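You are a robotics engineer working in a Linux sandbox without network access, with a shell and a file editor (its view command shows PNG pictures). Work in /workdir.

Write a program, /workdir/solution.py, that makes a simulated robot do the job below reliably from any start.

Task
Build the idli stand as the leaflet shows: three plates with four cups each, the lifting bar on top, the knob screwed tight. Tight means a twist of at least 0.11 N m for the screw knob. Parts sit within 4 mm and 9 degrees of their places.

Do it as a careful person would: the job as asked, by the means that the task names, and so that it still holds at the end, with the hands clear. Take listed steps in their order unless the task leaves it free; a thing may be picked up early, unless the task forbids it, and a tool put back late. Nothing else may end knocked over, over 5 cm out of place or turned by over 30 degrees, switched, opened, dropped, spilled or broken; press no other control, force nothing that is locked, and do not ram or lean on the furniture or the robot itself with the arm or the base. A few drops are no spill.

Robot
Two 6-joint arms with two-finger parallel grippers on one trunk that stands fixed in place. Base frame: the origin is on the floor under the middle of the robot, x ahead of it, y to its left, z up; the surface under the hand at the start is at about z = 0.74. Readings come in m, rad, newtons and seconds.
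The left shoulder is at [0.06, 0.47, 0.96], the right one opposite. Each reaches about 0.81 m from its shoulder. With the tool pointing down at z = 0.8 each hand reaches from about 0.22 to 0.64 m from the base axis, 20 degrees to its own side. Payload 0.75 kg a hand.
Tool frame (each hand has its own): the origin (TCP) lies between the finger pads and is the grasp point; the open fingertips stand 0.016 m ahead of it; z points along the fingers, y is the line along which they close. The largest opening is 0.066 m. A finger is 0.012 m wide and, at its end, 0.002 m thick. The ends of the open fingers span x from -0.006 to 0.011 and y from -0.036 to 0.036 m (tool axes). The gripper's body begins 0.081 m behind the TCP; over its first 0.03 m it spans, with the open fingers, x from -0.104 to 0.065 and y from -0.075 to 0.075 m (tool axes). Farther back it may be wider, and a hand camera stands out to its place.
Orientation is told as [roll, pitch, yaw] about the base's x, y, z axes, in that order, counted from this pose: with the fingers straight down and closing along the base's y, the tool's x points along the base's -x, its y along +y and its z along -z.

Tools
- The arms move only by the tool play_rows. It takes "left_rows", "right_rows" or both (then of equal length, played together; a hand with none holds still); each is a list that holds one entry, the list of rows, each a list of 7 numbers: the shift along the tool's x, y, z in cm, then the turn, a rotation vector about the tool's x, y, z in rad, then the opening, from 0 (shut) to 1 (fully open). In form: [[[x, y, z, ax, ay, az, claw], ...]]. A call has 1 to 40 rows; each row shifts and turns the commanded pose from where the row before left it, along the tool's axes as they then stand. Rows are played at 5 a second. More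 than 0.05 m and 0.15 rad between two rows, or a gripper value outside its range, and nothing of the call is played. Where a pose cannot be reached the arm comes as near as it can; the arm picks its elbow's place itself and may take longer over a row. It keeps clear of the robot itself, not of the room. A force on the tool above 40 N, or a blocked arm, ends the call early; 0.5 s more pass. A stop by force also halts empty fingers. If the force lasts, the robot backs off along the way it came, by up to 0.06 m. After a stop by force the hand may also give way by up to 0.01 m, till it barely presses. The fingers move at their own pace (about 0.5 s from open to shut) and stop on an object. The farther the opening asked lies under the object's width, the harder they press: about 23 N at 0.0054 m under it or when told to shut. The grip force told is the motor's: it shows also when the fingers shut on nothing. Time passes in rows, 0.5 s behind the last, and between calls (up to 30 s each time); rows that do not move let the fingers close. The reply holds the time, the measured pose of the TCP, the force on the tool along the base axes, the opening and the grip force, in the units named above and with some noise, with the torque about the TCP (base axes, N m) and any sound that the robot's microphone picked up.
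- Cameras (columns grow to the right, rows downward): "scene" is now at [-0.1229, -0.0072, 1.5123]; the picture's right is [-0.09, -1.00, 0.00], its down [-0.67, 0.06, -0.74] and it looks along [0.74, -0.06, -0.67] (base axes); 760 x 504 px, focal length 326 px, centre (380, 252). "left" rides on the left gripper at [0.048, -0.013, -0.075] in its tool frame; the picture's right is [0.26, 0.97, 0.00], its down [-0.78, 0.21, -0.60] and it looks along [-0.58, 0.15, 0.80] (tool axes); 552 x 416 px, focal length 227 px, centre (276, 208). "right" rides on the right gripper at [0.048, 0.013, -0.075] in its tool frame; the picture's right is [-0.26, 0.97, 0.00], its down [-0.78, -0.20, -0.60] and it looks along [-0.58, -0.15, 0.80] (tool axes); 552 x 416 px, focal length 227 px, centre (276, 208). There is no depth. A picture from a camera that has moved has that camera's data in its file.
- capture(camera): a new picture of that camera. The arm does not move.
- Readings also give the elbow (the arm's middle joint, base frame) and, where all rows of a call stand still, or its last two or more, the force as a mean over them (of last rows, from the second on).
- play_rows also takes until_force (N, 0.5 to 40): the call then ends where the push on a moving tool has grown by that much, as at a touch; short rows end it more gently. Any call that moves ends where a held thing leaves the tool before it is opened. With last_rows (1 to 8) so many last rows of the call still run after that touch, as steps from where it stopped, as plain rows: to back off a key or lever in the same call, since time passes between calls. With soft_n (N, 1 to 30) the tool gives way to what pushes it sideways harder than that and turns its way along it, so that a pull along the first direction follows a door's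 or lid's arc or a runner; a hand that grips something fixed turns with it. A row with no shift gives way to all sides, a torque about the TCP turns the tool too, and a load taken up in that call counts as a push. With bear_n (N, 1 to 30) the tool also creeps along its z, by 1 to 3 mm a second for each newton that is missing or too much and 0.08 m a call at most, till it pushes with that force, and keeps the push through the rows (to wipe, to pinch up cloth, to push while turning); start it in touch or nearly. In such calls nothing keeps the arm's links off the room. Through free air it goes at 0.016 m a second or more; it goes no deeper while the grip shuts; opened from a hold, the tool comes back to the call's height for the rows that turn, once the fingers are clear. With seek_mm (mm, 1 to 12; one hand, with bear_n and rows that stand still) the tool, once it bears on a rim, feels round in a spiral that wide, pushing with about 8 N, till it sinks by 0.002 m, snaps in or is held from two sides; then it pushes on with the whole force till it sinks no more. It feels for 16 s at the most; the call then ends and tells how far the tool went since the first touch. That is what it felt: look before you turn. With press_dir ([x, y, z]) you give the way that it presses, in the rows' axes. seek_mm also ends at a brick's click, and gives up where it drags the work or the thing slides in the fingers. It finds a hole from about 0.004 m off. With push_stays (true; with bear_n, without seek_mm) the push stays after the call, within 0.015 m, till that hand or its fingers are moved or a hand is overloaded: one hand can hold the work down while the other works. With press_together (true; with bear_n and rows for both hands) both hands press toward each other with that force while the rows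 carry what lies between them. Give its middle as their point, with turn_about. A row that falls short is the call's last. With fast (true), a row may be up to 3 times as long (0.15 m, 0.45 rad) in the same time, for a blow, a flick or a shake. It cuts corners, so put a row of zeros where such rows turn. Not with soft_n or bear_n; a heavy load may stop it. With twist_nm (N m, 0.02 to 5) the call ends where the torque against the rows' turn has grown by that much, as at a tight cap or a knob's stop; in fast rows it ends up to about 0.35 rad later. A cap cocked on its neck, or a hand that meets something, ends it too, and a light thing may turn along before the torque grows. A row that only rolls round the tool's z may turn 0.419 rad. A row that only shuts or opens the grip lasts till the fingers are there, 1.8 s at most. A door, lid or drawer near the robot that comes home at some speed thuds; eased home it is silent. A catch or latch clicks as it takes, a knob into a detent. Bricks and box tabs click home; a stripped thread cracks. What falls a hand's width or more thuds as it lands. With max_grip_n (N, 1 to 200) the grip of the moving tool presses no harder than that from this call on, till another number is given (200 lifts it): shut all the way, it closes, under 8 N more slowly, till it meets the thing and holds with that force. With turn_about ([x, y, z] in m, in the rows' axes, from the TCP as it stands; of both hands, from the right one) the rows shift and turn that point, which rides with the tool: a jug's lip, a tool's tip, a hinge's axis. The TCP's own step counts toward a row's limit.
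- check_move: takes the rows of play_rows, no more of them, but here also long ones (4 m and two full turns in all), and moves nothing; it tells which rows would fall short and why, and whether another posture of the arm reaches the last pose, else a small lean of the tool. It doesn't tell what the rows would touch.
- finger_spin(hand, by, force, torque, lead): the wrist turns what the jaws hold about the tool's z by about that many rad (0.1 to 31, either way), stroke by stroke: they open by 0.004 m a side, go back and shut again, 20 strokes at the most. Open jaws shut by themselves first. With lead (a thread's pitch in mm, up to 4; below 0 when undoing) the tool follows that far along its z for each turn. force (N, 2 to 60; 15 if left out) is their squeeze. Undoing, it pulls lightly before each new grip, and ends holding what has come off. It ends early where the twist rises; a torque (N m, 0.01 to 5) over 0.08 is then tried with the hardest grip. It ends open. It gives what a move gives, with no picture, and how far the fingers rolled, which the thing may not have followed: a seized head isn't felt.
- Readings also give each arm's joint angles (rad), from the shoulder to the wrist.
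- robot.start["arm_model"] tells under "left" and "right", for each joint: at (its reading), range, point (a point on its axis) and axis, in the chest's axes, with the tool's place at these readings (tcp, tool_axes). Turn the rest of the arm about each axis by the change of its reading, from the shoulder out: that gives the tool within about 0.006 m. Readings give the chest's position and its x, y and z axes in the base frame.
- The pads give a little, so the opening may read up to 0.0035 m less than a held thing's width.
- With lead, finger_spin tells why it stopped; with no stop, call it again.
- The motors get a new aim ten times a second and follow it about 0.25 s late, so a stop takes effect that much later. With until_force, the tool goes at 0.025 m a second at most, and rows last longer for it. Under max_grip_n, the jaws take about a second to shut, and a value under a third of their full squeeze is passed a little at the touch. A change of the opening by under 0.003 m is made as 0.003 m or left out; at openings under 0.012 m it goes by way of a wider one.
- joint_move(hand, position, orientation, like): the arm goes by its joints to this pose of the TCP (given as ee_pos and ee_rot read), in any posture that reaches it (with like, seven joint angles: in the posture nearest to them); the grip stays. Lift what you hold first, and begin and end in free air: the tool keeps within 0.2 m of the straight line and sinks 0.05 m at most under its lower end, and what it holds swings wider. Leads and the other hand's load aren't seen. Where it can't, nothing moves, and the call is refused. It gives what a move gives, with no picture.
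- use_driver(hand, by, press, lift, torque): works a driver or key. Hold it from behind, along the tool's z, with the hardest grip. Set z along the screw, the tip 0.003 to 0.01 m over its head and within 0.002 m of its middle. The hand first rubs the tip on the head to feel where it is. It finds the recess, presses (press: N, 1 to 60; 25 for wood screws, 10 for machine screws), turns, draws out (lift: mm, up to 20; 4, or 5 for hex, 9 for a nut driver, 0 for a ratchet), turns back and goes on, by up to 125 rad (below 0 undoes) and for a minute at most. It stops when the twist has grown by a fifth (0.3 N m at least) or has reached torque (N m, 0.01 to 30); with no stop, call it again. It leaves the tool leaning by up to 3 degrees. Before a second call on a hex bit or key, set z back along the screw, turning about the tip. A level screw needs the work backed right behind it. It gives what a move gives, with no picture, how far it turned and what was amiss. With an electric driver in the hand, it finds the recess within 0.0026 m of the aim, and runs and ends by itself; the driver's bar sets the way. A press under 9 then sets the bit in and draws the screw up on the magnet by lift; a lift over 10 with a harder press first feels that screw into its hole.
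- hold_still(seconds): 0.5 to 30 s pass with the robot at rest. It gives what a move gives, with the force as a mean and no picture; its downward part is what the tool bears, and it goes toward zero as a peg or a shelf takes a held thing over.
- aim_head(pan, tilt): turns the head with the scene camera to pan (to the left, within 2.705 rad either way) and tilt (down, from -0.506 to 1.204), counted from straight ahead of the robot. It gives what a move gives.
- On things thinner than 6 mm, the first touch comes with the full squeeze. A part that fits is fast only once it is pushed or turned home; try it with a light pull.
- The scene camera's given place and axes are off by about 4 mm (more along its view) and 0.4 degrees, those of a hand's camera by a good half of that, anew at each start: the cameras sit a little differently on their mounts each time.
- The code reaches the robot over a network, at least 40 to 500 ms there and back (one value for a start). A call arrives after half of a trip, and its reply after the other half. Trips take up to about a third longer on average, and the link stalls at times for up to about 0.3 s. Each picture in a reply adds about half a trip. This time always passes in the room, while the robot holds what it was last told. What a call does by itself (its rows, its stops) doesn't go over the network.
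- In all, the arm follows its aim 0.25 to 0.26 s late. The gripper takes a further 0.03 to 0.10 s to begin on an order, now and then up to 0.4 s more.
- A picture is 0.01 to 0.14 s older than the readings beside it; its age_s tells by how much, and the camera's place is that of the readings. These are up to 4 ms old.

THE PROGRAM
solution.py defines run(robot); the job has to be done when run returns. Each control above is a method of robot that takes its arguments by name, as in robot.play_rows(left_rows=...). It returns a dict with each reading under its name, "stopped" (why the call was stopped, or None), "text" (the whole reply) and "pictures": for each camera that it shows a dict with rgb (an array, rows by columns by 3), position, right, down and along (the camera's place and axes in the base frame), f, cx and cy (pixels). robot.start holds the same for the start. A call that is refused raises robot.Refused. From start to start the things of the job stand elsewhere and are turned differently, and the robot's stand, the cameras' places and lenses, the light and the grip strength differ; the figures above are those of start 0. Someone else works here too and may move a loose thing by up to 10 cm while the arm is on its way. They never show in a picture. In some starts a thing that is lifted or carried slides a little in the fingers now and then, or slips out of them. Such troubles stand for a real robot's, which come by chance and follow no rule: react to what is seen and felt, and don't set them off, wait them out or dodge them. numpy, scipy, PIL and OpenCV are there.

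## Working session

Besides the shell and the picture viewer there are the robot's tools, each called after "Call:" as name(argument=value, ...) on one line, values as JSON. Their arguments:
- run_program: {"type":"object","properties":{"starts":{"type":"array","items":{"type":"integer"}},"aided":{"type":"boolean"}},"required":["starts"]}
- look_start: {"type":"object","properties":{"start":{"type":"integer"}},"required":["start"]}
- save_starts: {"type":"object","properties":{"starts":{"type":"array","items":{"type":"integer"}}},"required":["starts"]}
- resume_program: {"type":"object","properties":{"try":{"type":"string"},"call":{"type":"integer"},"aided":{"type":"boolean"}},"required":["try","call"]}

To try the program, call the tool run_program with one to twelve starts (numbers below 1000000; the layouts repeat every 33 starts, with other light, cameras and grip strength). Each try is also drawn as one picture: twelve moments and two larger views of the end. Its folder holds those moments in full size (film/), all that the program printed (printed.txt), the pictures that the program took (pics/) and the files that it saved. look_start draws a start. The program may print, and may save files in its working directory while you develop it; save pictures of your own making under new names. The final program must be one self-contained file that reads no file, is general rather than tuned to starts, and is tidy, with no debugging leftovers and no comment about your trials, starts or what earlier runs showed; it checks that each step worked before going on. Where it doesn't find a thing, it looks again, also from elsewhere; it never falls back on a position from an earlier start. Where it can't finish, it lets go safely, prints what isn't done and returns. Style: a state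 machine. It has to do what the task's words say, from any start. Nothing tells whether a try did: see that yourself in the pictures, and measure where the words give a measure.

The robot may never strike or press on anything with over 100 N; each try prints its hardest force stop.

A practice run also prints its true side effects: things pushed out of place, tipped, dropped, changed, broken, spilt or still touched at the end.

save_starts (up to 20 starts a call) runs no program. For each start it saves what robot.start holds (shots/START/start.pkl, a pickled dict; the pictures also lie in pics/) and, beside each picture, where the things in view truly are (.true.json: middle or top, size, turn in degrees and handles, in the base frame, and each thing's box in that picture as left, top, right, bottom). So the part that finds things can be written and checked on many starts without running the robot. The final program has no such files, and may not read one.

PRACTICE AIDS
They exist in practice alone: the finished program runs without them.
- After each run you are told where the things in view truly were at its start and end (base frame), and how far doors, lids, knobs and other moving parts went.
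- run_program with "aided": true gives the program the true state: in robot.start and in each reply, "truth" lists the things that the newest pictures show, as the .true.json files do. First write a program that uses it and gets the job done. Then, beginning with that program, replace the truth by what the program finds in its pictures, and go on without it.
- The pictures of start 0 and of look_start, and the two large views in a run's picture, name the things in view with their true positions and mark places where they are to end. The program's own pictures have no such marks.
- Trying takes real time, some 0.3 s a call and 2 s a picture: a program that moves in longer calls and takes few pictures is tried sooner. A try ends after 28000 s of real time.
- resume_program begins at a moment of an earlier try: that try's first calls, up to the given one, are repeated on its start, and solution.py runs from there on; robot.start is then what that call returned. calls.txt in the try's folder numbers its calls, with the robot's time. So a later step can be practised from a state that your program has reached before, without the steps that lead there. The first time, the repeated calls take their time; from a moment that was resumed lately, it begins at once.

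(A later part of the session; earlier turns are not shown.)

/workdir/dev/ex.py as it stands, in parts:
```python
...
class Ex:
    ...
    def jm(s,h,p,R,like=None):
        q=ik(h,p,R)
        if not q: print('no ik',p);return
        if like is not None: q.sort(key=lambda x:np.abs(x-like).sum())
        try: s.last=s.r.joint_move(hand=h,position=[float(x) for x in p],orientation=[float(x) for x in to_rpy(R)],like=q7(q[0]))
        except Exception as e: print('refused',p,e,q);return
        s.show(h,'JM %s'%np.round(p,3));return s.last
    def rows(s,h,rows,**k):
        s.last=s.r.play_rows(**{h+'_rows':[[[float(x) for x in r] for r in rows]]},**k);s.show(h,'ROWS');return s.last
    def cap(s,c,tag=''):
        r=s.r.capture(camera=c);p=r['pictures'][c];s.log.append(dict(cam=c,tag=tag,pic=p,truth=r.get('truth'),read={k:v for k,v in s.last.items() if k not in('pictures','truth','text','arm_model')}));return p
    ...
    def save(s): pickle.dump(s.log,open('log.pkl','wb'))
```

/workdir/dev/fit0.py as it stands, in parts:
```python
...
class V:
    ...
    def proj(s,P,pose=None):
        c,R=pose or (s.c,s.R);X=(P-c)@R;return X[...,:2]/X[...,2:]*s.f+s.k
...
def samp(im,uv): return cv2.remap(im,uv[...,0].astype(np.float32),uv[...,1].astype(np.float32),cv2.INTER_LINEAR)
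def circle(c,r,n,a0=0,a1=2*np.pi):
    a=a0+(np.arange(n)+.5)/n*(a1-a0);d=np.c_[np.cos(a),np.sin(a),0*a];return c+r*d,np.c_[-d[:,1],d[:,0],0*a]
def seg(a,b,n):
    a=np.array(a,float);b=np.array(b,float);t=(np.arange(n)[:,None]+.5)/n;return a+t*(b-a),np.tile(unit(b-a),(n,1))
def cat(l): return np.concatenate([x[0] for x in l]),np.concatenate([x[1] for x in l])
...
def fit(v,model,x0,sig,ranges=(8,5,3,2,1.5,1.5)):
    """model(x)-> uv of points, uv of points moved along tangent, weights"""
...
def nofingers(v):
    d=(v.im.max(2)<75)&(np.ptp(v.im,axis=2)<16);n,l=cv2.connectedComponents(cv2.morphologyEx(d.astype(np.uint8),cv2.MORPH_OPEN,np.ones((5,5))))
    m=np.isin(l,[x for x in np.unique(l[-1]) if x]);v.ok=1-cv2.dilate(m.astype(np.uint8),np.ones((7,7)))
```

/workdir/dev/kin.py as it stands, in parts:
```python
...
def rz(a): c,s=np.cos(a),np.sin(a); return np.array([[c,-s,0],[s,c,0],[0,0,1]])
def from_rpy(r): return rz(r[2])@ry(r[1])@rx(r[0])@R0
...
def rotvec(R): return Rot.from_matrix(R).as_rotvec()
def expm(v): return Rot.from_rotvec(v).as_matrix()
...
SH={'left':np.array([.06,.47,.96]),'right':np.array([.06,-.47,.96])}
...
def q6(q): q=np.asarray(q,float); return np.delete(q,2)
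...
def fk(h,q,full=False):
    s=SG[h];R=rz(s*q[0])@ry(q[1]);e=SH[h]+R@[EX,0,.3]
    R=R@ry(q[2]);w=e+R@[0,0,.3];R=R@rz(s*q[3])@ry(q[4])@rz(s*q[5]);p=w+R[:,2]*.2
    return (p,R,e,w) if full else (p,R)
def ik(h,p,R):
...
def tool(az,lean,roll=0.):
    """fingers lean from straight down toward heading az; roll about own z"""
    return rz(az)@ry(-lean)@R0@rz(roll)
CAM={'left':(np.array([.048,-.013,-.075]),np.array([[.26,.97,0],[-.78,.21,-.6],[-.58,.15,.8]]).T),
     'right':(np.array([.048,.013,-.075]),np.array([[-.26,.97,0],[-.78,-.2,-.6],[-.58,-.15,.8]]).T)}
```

View /workdir/tmp/a.png

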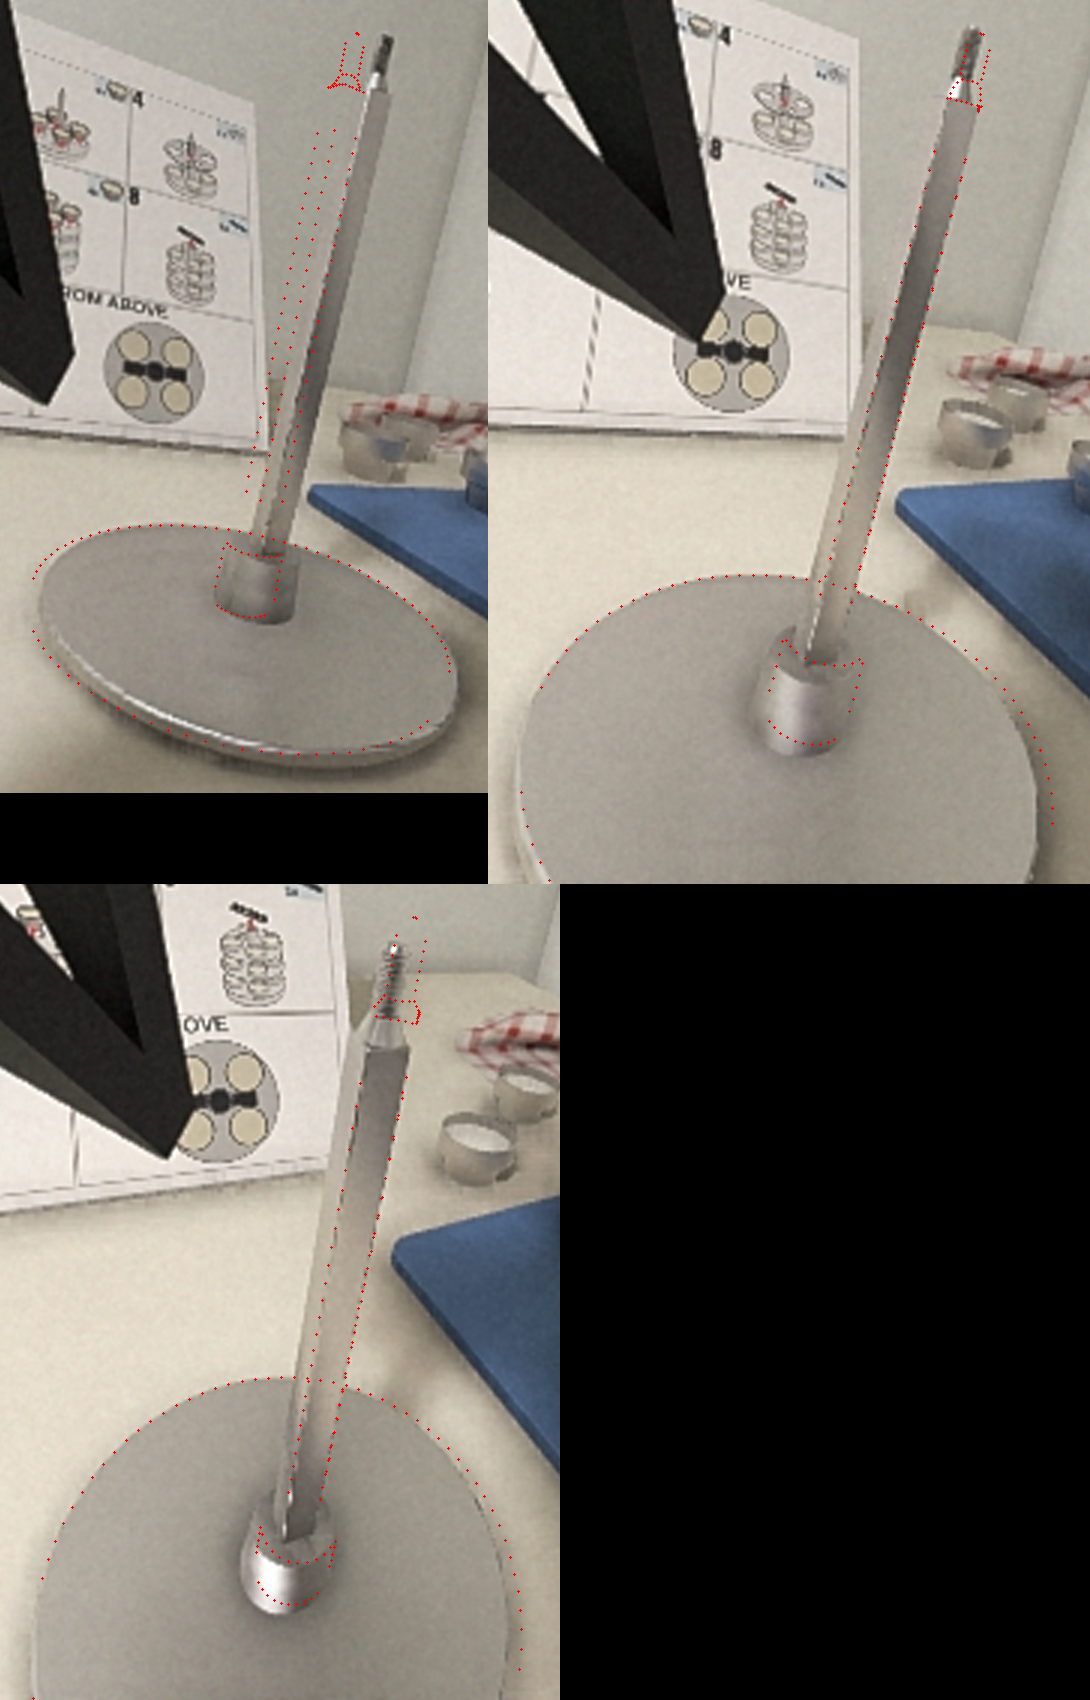

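```bash
cd /workdir; cat >> dev/ex.py <<'E'
def glide(e,h,cmd,p1,R1,claw=1.,step=.03,turn=.12,**k):
    """straight rows from the commanded pose cmd[h]; eased"""
    p0,Ra=cmd[h];rv=rotvec(Ra.T@R1);n=int(max(np.linalg.norm(p1-p0)/step,np.linalg.norm(rv)/turn))+1
    s=np.r_[0,np.arange(1,n+1)/n];s=np.r_[s[:-1],1-.3/n,1];rows=[]
    for a,b in zip(s,s[1:]): rows.append([*(100*(Ra@expm(rv*a)).T@(p1-p0)*(b-a)),*(rv*(b-a)),claw])
    for i in range(0,len(rows),40): e.rows(h,rows[i:i+40],**k)
    cmd[h]=(p1,R1)
E
cat > solution.py <<'E'
import sys,os,pickle,time
sys.path.insert(0,'/workdir/dev')
from ex import *
def run(robot):
    e=Ex(robot);e.show=lambda *a:None
    e.rows('left',[[1,0,-3,0,0,0,1]]*3)
    rng=np.random.default_rng(int(robot.start['right_ee_pos'][0]*1e4))
    e.jm('left',[.27,.45,1.08],tool(0,0));e.jm('right',[.27,-.45,1.08],tool(0,0))
    e.last=robot.aim_head(pan=0.,tilt=.85);e.cap('scene')
    T=robot.start['truth'];PL=[np.array(t['centre']) for t in T if t['name']=='idli plate'];S=[np.array(t['centre']) for t in T if t['name']=='idli stand'][0]
    for h,s in(('left',1),('right',-1)):
        cp,cR=CAM[h]
        for k in range(45):
            flip=k>=27
            while True:
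                if k%3==0:
                    p=np.array([rng.uniform(.28,.64),rng.uniform(.1,.45) if s>0 else rng.uniform(-.25,.12),rng.uniform(.9,1.03)]);az=np.arctan2(*(p-SH[h])[1::-1])
                    R=tool(az+rng.uniform(-1,1),rng.uniform(-.3,.8),rng.uniform(-.3,.3)+np.pi*flip)
                else: p=p0+rng.normal(0,.012,3);R=Rp@expm(rng.normal(0,.05,3))
                q=ik(h,p,R)
                if k%3: q.sort(key=lambda x:abs(x-q0).sum())
                if not(q and q[0][2]>.4 and .3<abs(q[0][4])<2.05 and p[2]>.89): continue
                if np.hypot(*(p-S)[:2])<.2 and p[2]<1.0: continue
                if k%3: break
                X=np.array([(c-p-R@cp)@R@cR for c in PL]);uv=X[:,:2]/X[:,2:]*227
                if ((X[:,2]>0)&(X[:,2]<.42)&(abs(uv[:,0])<120)&(uv[:,1]>-150)&(uv[:,1]<-10)).any(): break
            if k%3==0:
                if k: glide(e,h,cmd,np.r_[cmd[h][0][:2],1.06] if ik(h,np.r_[cmd[h][0][:2],1.06],cmd[h][1]) else cmd[h][0],cmd[h][1])
                pp=np.r_[p[:2],1.06] if ik(h,np.r_[p[:2],1.06],R) else p
                if not e.jm(h,pp,R,like=q[0]): break
                cmd={h:(pp,R)};p0,Rp,q0=p,R,q[0]
            glide(e,h,cmd,p,R);e.last=robot.hold_still(seconds=.5);e.cap(h,k)
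        e.jm(h,[.27,.45*s,1.08],tool(0,0))
    e.save()
E
```

```text
(no output)
```

Call:
run_program(starts=[12,23], aided=true)

```text
start 12: the program ran to its end; ended at 365 s after 335 calls; force stops 0; side effects: none; picture: runs/008_start12/film.png
truly, at the start (base frame, m): idli stand middle [0.445, 0.013, 0.841], turned -83.0 degrees; idli plate middle [0.523, 0.376, 0.774], turned -90.0 degrees; idli cup middle [0.317, -0.148, 0.765], turned -90.0 degrees; idli cup middle [0.317, -0.23, 0.765], turned -90.0 degrees; idli cup middle [0.342, -0.312, 0.765], turned 111.0 degrees; idli cup middle [0.447, -0.315, 0.765], turned 99.0 degrees; idli plate middle [0.523, 0.204, 0.774], turned -79.0 degrees; idli cup middle [0.397, -0.23, 0.765], turned -90.0 degrees; idli cup middle [0.319, -0.409, 0.756], turned -19.0 degrees; idli cup middle [0.477, -0.148, 0.765], turned -90.0 degrees; idli cup middle [0.477, -0.23, 0.765], turned -90.0 degrees; idli plate middle [0.351, 0.376, 0.774], turned -68.0 degrees; idli cup middle [0.454, -0.4, 0.756], turned -98.0 degrees; idli cup middle [0.547, -0.193, 0.765], turned 92.0 degrees; idli cup middle [0.662, -0.234, 0.756], turned -70.0 degrees; idli cup middle [0.55, -0.267, 0.765], turned 97.0 degrees
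truly, at the end (base frame, m): idli stand middle [0.445, 0.013, 0.841], turned -83.0 degrees; idli plate middle [0.523, 0.376, 0.774], turned -90.0 degrees; idli cup middle [0.317, -0.148, 0.765], turned -90.0 degrees; idli cup middle [0.317, -0.23, 0.765], turned -90.0 degrees; idli cup middle [0.342, -0.312, 0.765], turned 111.0 degrees; idli cup middle [0.447, -0.315, 0.765], turned 99.0 degrees; idli plate middle [0.523, 0.204, 0.774], turned -79.0 degrees; idli cup middle [0.397, -0.23, 0.765], turned -90.0 degrees; idli cup middle [0.319, -0.409, 0.756], turned -19.0 degrees; idli cup middle [0.477, -0.148, 0.765], turned -90.0 degrees; idli cup middle [0.477, -0.23, 0.765], turned -90.0 degrees; idli plate middle [0.351, 0.376, 0.774], turned -68.0 degrees; idli cup middle [0.454, -0.4, 0.756], turned -98.0 degrees; idli cup middle [0.547, -0.193, 0.765], turned 92.0 degrees; idli cup middle [0.662, -0.234, 0.756], turned -70.0 degrees; idli cup middle [0.55, -0.267, 0.765], turned 97.0 degrees

start 23: the program ran to its end; ended at 465 s after 335 calls; force stops 0; side effects: none; picture: runs/008_start23/film.png
truly, at the start (base frame, m): idli stand middle [0.485, -0.052, 0.841], turned 6.0 degrees; idli plate middle [0.623, 0.326, 0.774], turned -90.0 degrees; idli cup middle [0.411, -0.19, 0.765], turned -92.0 degrees; idli cup middle [0.409, -0.272, 0.765], turned -92.0 degrees; idli cup middle [0.407, -0.354, 0.765], turned -92.0 degrees; idli cup middle [0.489, -0.267, 0.765], turned -166.0 degrees; idli plate middle [0.623, 0.154, 0.774], turned -79.0 degrees; idli cup middle [0.392, -0.455, 0.756], turned 41.0 degrees; idli cup middle [0.533, -0.444, 0.756], turned 65.0 degrees; idli cup middle [0.571, -0.195, 0.765], turned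 -92.0 degrees; idli cup middle [0.569, -0.277, 0.765], turned -92.0 degrees; idli plate middle [0.451, 0.326, 0.774], turned -68.0 degrees; idli cup middle [0.513, -0.357, 0.765], turned 86.0 degrees; idli cup middle [0.67, -0.172, 0.765], turned -30.0 degrees; idli cup middle [0.681, -0.261, 0.765], turned 116.0 degrees; idli cup middle [0.674, -0.362, 0.765], turned 52.0 degrees
truly, at the end (base frame, m): idli stand middle [0.485, -0.052, 0.841], turned 6.0 degrees; idli plate middle [0.623, 0.326, 0.774], turned -90.0 degrees; idli cup middle [0.411, -0.19, 0.765], turned -92.0 degrees; idli cup middle [0.409, -0.272, 0.765], turned -92.0 degrees; idli cup middle [0.407, -0.354, 0.765], turned -92.0 degrees; idli cup middle [0.489, -0.267, 0.765], turned -166.0 degrees; idli plate middle [0.623, 0.154, 0.774], turned -79.0 degrees; idli cup middle [0.392, -0.455, 0.756], turned 41.0 degrees; idli cup middle [0.533, -0.444, 0.756], turned 65.0 degrees; idli cup middle [0.571, -0.195, 0.765], turned -92.0 degrees; idli cup middle [0.569, -0.277, 0.765], turned -92.0 degrees; idli plate middle [0.451, 0.326, 0.774], turned -68.0 degrees; idli cup middle [0.513, -0.357, 0.765], turned 86.0 degrees; idli cup middle [0.67, -0.172, 0.765], turned -30.0 degrees; idli cup middle [0.681, -0.261, 0.765], turned 116.0 degrees; idli cup middle [0.674, -0.362, 0.765], turned 52.0 degrees
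```

```bash
cd /workdir; cat >> dev/fit0.py <<'E'
def orient(v,blur):
    gx=cv2.Sobel(v.im,-1,1,0)/8;gy=cv2.Sobel(v.im,-1,0,1)/8
    J=np.dstack([(gx*gx).sum(2),(gy*gy).sum(2),(gx*gy).sum(2)]);J=cv2.GaussianBlur(J,(0,0),.7);t=J[...,0]+J[...,1]+4.**2
    O=np.dstack([(J[...,0]-J[...,1])/t,2*J[...,2]/t])*v.ok[...,None];return cv2.GaussianBlur(O.astype(np.float32),(0,0),blur)
def plate_pts(cam):
    l=[circle(np.zeros(3),.076,70)]+[circle(.048*np.array([np.cos(a),np.sin(a),0]),.0205,28) for a in np.pi/4+np.arange(4)*np.pi/2]
    P,T=cat(l);t=np.clip((.047-P[:,2])/(cam[2]-P[:,2]),0,1);D=cam[:2]-P[:,:2];s=np.clip(-(P[:,:2]*D).sum(1)/(D*D).sum(1),0,t);k=np.linalg.norm(P[:,:2]+s[:,None]*D,axis=1)>.013
    c=[rz(j*np.pi/2)@[.0053,.0053,.047] for j in range(5)]
    return cat([(P[k],T[k])]+[seg(c[j],c[j+1],3) for j in range(4)])
def campose(v,tcp,P,T,rng):
    O=orient(v,2.)
    def pose(x): E=expm(x[3:6]);return tcp+x[:3]+E@(v.c-tcp),E@v.R
    k=((P-v.c)@v.R[:,2]>.05);P=P[k];T=T[k]
    def model(x): p=pose(x);return v.proj(P,p),v.proj(P+1e-4*T,p),np.ones(len(P))
    uv,u2,_=model(np.zeros(6));t=u2-uv;a=2*np.arctan2(t[:,0],-t[:,1]);cs=np.c_[np.cos(a),np.sin(a)]
    sig=np.array([.004]*3+[.04]*3);m=np.zeros(6);C=np.diag(sig**2)
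    J=np.array([(model(np.eye(6)[i]*1e-4)[0]-uv)*1e4 for i in range(6)])
    for it in range(6):
        X=rng.multivariate_normal(m,C,1500 if it==0 else 400);U=uv+np.tensordot(X,J,1);s=(samp(O,U)*cs).sum((1,2));b=X[np.argsort(-s)[:15]];m=b[:6].mean(0);C=np.cov(b.T)+np.diag(sig**2)*.01
    x,s,q,rms=fit(v,model,m,sig*2,(4,3,2,1.5,1.5));return x,s,q,rms,pose(x),model(x)[0]
E
cat > tmp/e1.py <<'E'
import sys;sys.path[:0]=['dev','tmp']
from fit0 import *
rng=np.random.default_rng(0);OUT={}
for st in(12,23):
    L=pickle.load(open(f'runs/008_start{st}/log.pkl','rb'));PL=[t for t in L[0]['truth'] if t['name']=='idli plate'];out=[]
    for i,l in enumerate(L[1:],1):
        h=l['cam'];v=V(l['pic']);nofingers(v);tcp=np.array(l['read'][h+'_ee_pos']);PT=[]
        for t in PL:
            C=np.array([*t['centre'][:2],.752]);R=rz(np.radians(t['yaw']));P,T=plate_pts((v.c-C)@R);PT.append((C+P@R.T,T@R.T))
        x,s,q,rms,pose,uv=campose(v,tcp,*cat(PT),rng);Q=q6(l['read'][h+'_joint angles'])
        out.append(dict(i=i,h=h,x=x,s=s,q=q,Q=Q,tcp=tcp,R=from_rpy(l['read'][h+'_ee_rot']),pose=pose))
        if st==12 and (l['tag']%3==0 or l['tag']<9): print(h[0],l['tag'],np.round(Q,2),np.round(x[:3]*1e3,1),np.round(np.degrees(x[3:]),1),'%.1f %.2f q%.2f'%(s[:3].max()*1e3,np.degrees(s[3:].max()),q))
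    OUT[st]=out
pickle.dump(OUT,open('tmp/err.pkl','wb'))
E
time python3 tmp/e1.py
```

```text
l 0 [ 0.31  0.67  0.95 -0.07  1.67 -0.5 ] [-3.7  2.3  3. ] [-1.6  2.4 -1.2] 0.5 0.15 q0.98
l 1 [ 0.29  0.66  0.88 -0.06  1.73 -0.63] [-3.   2.6  3.1] [-1.6  2.5 -1.4] 0.7 0.16 q0.97
l 2 [ 0.29  0.66  0.93 -0.06  1.72 -0.65] [-3.   2.5  3.4] [-1.7  2.5 -1.3] 0.6 0.15 q0.98
l 3 [ 0.6  -0.05  1.96 -0.07  1.08  0.54] [-3.5  1.5  1.4] [-0.2  2.3 -0.7] 0.3 0.07 q0.98
l 4 [ 0.52  0.02  1.96 -0.04  1.03  0.46] [-3.2  1.1  1.6] [-0.4  2.3 -0.7] 0.3 0.08 q0.98
l 5 [ 0.68  0.    2.   -0.18  1.05  0.73] [-3.1  2.7  0.7] [ 0.1  2.4 -0.4] 0.3 0.07 q0.98
l 6 [-0.14  0.14  2.12  1.01  0.85 -1.6 ] [ 1.4 -0.1  5.2] [-2.  -0.6 -1. ] 0.3 0.08 q0.98
l 7 [-0.15  0.17  2.08  0.96  0.89 -1.51] [ 1.  -0.2  5.5] [-2.  -0.6 -1. ] 0.3 0.08 q0.99
l 8 [-0.09  0.18  2.06  0.92  0.82 -1.47] [ 0.6 -0.3  4.6] [-2.  -0.2 -1. ] 0.2 0.08 q0.98
l 9 [0.64 0.18 1.68 0.11 1.47 0.83] [-1.5  0.2  4.8] [-0.9  2.5 -1.1] 0.4 0.09 q0.99
l 12 [0.1  0.77 0.74 0.02 1.83 0.2 ] [-1.9 -1.2  3.7] [-2.1  1.9 -1.6] 0.5 0.13 q0.99
l 15 [ 0.54 -0.4   2.28 -0.29  0.89  0.63] [-3.   2.2 -2.3] [ 0.3  2.3 -0.2] 0.3 0.08 q0.98
l 18 [ 0.19  0.52  1.25 -0.06  1.54 -0.15] [-2.8 -0.6  3.5] [-1.8  2.4 -0.9] 0.6 0.17 q0.99
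l 21 [0.36 0.12 1.66 0.08 1.45 0.78] [-1.3 -1.1  3.5] [-1.4  2.2 -1.2] 0.4 0.09 q0.99
l 24 [ 0.29  0.16  1.64 -0.13  1.46 -1.09] [-3.9  2.5  2.9] [-1.4  2.4 -0.7] 0.4 0.08 q0.98
l 27 [ 0.42 -0.51  2.34 -0.25  1.16 -1.88] [-2.5  5.   0.2] [-0.5  2.4 -0.4] 0.3 0.06 q0.99
l 30 [ 0.61 -0.11  2.1  -0.19  0.95 -2.12] [0.2 8.  0.7] [ 0.   2.4 -0.3] 0.3 0.09 q0.99
l 33 [ 0.09  0.06  1.82 -0.01  1.23 -2.94] [1.4 2.7 2.2] [-1.7  2.  -0.9] 0.3 0.07 q0.98
l 36 [0.37 0.09 1.62 0.02 1.43 2.79] [2.6 3.  2.4] [-1.3  2.4 -1.2] 0.9 0.18 q0.98
l 39 [ 0.95  0.09  1.66 -0.55  1.21 -1.69] [ 1.2 10.7 -0.4] [1.2 2.5 0.1] 0.5 0.09 q0.99
l 42 [ 0.16  0.1   1.77 -0.06  1.5   2.78] [2.4 0.5 2.2] [-1.9  2.3 -0.8] 0.7 0.19 q0.99
r 0 [ 0.73  0.48  1.21  0.38  0.94 -0.88] [-0.9 -1.6  1.7] [ 1.5  3.4 -5.2] 0.7 0.08 q0.93
r 1 [ 0.68  0.48  1.19  0.46  1.03 -1.01] [-0.3 -1.8  0.9] [ 1.2  3.5 -5.2] 0.8 0.08 q0.94
r 2 [ 0.72  0.48  1.18  0.34  0.95 -0.87] [-0.7 -1.7  1.2] [ 1.8  3.4 -5.2] 0.7 0.08 q0.94
r 3 [ 0.89  0.35  1.41 -0.16  0.92  0.31] [-2.4  0.2  0.9] [ 2.9  2.1 -5.4] 0.7 0.08 q0.93
r 4 [ 0.87  0.32  1.49 -0.1   0.82  0.27] [-2.2 -0.1  1.3] [ 2.8  2.3 -5.3] 0.6 0.07 q0.93
r 5 [ 0.87  0.32  1.44 -0.16  0.89  0.31] [-2.5  0.2  0.6] [ 3.1  2.1 -5.3] 0.7 0.08 q0.93
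r 6 [ 1.35  0.77  0.75 -0.59  1.43  1.18] [-2.8  1.6 -0.3] [ 3.9  1.1 -4.6] 0.6 0.09 q0.98
r 7 [ 1.33  0.68  0.97 -0.66  1.27  1.3 ] [-2.6  1.  -1.2] [ 4.2  1.4 -4.4] 0.7 0.09 q0.98
r 8 [ 1.33  0.68  0.88 -0.56  1.33  1.28] [-2.2  1.1 -0.6] [ 3.9  1.5 -4.6] 0.7 0.10 q0.99
r 9 [ 0.58  0.69  0.9   0.48  1.13 -0.9 ] [-1.  -1.4  1.9] [ 1.2  3.5 -5.2] 0.7 0.07 q0.94
r 12 [ 0.72  0.61  0.98  0.66  1.17 -0.97] [-0.1 -1.9  1.7] [ 0.   4.2 -4.7] 0.6 0.07 q0.96
r 15 [ 0.96  0.36  1.45  0.22  0.64 -0.54] [-1.1 -1.9  1.1] [ 2.1  3.8 -4.8] 0.5 0.07 q0.98
r 18 [ 0.98  0.83  0.53  0.24  1.39 -0.46] [-1.4 -1.3  1.8] [ 0.7  3.  -5.4] 0.5 0.08 q0.99
r 21 [ 1.05  0.23  1.57 -0.24  0.78  0.6 ] [-2.5  0.1  1.2] [ 3.   2.9 -5. ] 0.7 0.07 q0.99
r 24 [ 1.15  0.46  1.19 -0.04  0.89 -0.08] [-2.6 -0.9  1.1] [ 2.   3.5 -5. ] 0.6 0.07 q0.99
r 27 [ 0.96  0.86  0.68  2.95 -0.91  0.  ] [-0.6 -3.   0.4] [ 3.   3.2 -4.6] 0.4 0.06 q1.00
r 30 [0.96 0.74 0.76 0.44 1.2  2.08] [1.8 0.5 3.7] [ 0.6  3.8 -5. ] 0.6 0.11 q0.99
r 33 [ 1.22  0.34  1.39 -0.5   1.06 -1.92] [ 0.2 -1.6  1.1] [ 3.7  1.4 -4.9] 0.6 0.07 q0.99
r 36 [ 1.    0.85  0.57 -0.28  1.01 -2.88] [ 0.7 -0.9  1.9] [ 4.2  2.6 -4.1] 0.6 0.09 q0.99
r 39 [0.7  0.29 1.55 0.6  0.69 2.52] [ 3.  -1.4  2. ] [ 2.3  3.8 -4.8] 0.7 0.07 q0.99
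r 42 [0.83 0.82 0.69 0.41 1.03 2.46] [ 1.8 -0.3  2.9] [ 1.9  3.9 -4.7] 0.5 0.08 q0.98
real	0m28.415s
user	0m50.458s
sys	0m2.004s
```

```bash
cd /workdir; cat > tmp/e2.py <<'E'
import sys;sys.path[:0]=['dev','tmp']
from fit0 import *
OUT=pickle.load(open('tmp/err.pkl','rb'))
def jac(h,q):
    p,R=fk(h,q);Jp=[];Jr=[]
    for j in range(6):
        p2,R2=fk(h,q+np.eye(6)[j]*1e-5);Jp.append((p2-p)*1e5);Jr.append(rotvec(R2@R.T)*1e5)
    return np.array(Jp).T,np.array(Jr).T
def grav(h,q):
    def U(q): p,R,e,w=fk(h,q,True);return 9.81*(1.0*(SH[h][2]+e[2])/2+.9*(e[2]+w[2])/2+.9*(w+R[:,2]*.09)[2])
    return np.array([-(U(q+np.eye(6)[j]*1e-5)-U(q))*1e5 for j in range(6)])
def reg(A,y,name,sc):
    A=np.concatenate(A);y=np.concatenate(y);c=np.linalg.solve(A.T@A+1e-5*np.eye(A.shape[1]),A.T@y);r=y-A@c;print('   ',name,'rms %.2f max %.2f'%(r.std()*sc,abs(r).max()*sc),np.round(c*sc,1));return c
if __name__=='__main__':
  for st,out in OUT.items():
    for h in('left','right'):
        D=[d for d in out if d['h']==h and d['q']>.85 and d['s'][3:].max()<.005];print(st,h,len(D))
        for d in D: d['Jp'],d['Jr']=jac(h,d['Q']);d['g']=grav(h,d['Q'])
        yr=[d['x'][3:] for d in D];yp=[d['x'][:3] for d in D]
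        reg([np.eye(3) for d in D],yr,'rot const',57.3)
        reg([d['Jr'] for d in D],yr,'rot off',57.3)
        reg([np.c_[d['Jr'],(d['Jr']*d['g'])[:,1:5]] for d in D],yr,'rot off+g',57.3)
        reg([np.c_[d['Jr'],(d['Jr']*d['g'])[:,1:5],(d['Jr']*np.tanh(d['g']/.05))[:,3:5]] for d in D],yr,'rot off+g+play',57.3)
        reg([np.c_[d['Jr'],(d['Jr']*d['g'])[:,1:5],d['Jr']*d['Q']] for d in D],yr,'rot off+g+gain',57.3)
        reg([np.c_[np.eye(3),d['R']] for d in D],yp,'pos const+mount',1e3)
        reg([np.c_[d['Jp'][:,:5],d['R']] for d in D],yp,'pos off+mount',1e3)
        reg([np.c_[d['Jp'][:,:5],d['R'],(d['Jp']*d['g'])[:,1:5],np.eye(3)] for d in D],yp,'pos off+mount+g+const',1e3)
E
python3 tmp/e2.py
```

```text
12 left 45
    rot const rms 0.74 max 2.68 [-1.   2.1 -0.8]
    rot off rms 0.06 max 0.42 [-0.4 -0.1 -0.1  2.   1.9 -1.9]
    rot off+g rms 0.06 max 0.41 [-0.4 -0.  -0.   2.   1.9 -1.9  0.  -0.1 -0.   0.1]
    rot off+g+play rms 0.06 max 0.41 [-0.4 -0.  -0.   2.   1.9 -1.9  0.  -0.1  0.   0.2 -0.  -0. ]
    rot off+g+gain rms 0.06 max 0.40 [-0.4 -0.9 -0.9  2.   1.9 -1.9 -0.1  0.3 -0.3 -0.   0.1  1.   0.5 -0.2  0.1 -0. ]
    pos const+mount rms 1.84 max 5.74 [-0.4  2.6  3.9  1.6 -2.6  1.8]
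    pos off+mount rms 1.16 max 2.91 [-17.3  -2.8  -7.5  27.1  18.9   1.7  -2.6   0.9]
    pos off+mount+g+const rms 0.32 max 1.76 [-9.3 -6.8  2.2 30.6 33.   2.1 -2.5 -2.1  0.5 -0.7  5.9 -0.5  6.1  1.9 -1.3]
12 right 45
    rot const rms 0.89 max 2.21 [ 2.2  3.1 -4.9]
    rot off rms 0.14 max 0.34 [-0.2 -0.  -0.   0.7 -0.4  5.9]
    rot off+g rms 0.13 max 0.35 [-0.1  2.   2.   0.7 -0.5  5.9 -0.1 -0.8  0.   0.2]
    rot off+g+play rms 0.13 max 0.33 [-0.1  3.1  3.1  0.7 -0.4  5.9 -0.  -1.4  0.1  0.9 -0.  -0.3]
    rot off+g+gain rms 0.12 max 0.37 [-0.4  2.6  2.6  0.7 -0.5  5.9  0.9 -2.2  0.   0.7  0.3 -6.  -0.8 -0.  -0.1  0. ]
    pos const+mount rms 0.77 max 2.60 [ 0.7  0.6 -0.9  1.   1.5 -3.1]
    pos off+mount rms 0.29 max 0.78 [-2.8 -1.4  4.2 10.7 -8.3  1.2  1.4 -2.1]
    pos off+mount+g+const rms 0.25 max 0.78 [-1.5  1.5  5.  10.2 -9.2  1.2  1.4 -1.1 -0.1 -0.8  3.6  4.9  0.1 -1.2  1.3]
23 left 45
    rot const rms 0.41 max 0.89 [-1.4 -0.2  0.8]
    rot off rms 0.27 max 0.73 [-0.4 -0.  -0.   1.3 -0.9  0. ]
    rot off+g rms 0.25 max 0.69 [-0.4 -2.4 -2.4  1.3 -0.6 -0.  -0.1  1.4  0.4 -1.7]
    rot off+g+play rms 0.25 max 0.70 [-0.5 -2.5 -2.5  1.3 -0.6 -0.  -0.1  1.4  0.9 -1.6 -0.1 -0. ]
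    rot off+g+gain rms 0.23 max 0.55 [-0.4 -4.2 -4.2  1.3  0.7 -0.  -0.   2.2  2.8 -3.9 -0.   0.3  0.   1.1 -1.2 -0. ]
    pos const+mount rms 1.00 max 2.80 [-0.8  0.3 -0.4  0.9 -0.3 -3.2]
    pos off+mount rms 0.68 max 1.77 [-6.9 -1.9  5.1 21.6 -6.8  1.2 -0.6 -3.5]
    pos off+mount+g+const rms 0.26 max 0.79 [ -3.9  -0.   -4.   17.4 -15.2   1.2  -0.5  -0.1  -0.1   1.6  19.1   8.3  -2.4   2.    2.8]
23 right 45
    rot const rms 0.61 max 1.84 [ 0.4  0.5 -1.8]
    rot off rms 0.17 max 0.45 [ 0.9 -0.1 -0.1 -1.3  0.7  3.5]
    rot off+g rms 0.15 max 0.37 [ 0.7 -2.1 -2.1 -1.2  0.5  3.3  0.1  0.7  0.1  0.4]
    rot off+g+play rms 0.15 max 0.37 [ 0.7 -2.3 -2.3 -1.2 -8.4  3.3  0.1  0.8  0.1  0.3 -0.   8.9]
    rot off+g+gain rms 0.13 max 0.31 [ 0.1 -2.9 -2.9 -1.2  0.3  3.2 -0.7  2.2 -1.7  0.4  0.6  3.8  0.2 -1.1  0.4 -0. ]
    pos const+mount rms 1.14 max 3.59 [-0.6 -0.8  3.4  1.4  1.   1.9]
    pos off+mount rms 0.63 max 1.61 [  6.2  -0.3  -6.2 -25.6  11.1   1.6   0.9   0.6]
    pos off+mount+g+const rms 0.47 max 1.60 [ 10.   -1.2 -65.1 -25.1  14.3   1.6   1.1   1.5   0.1  15.   13.9  -6.6   2.4  -0.8   3.1]
```

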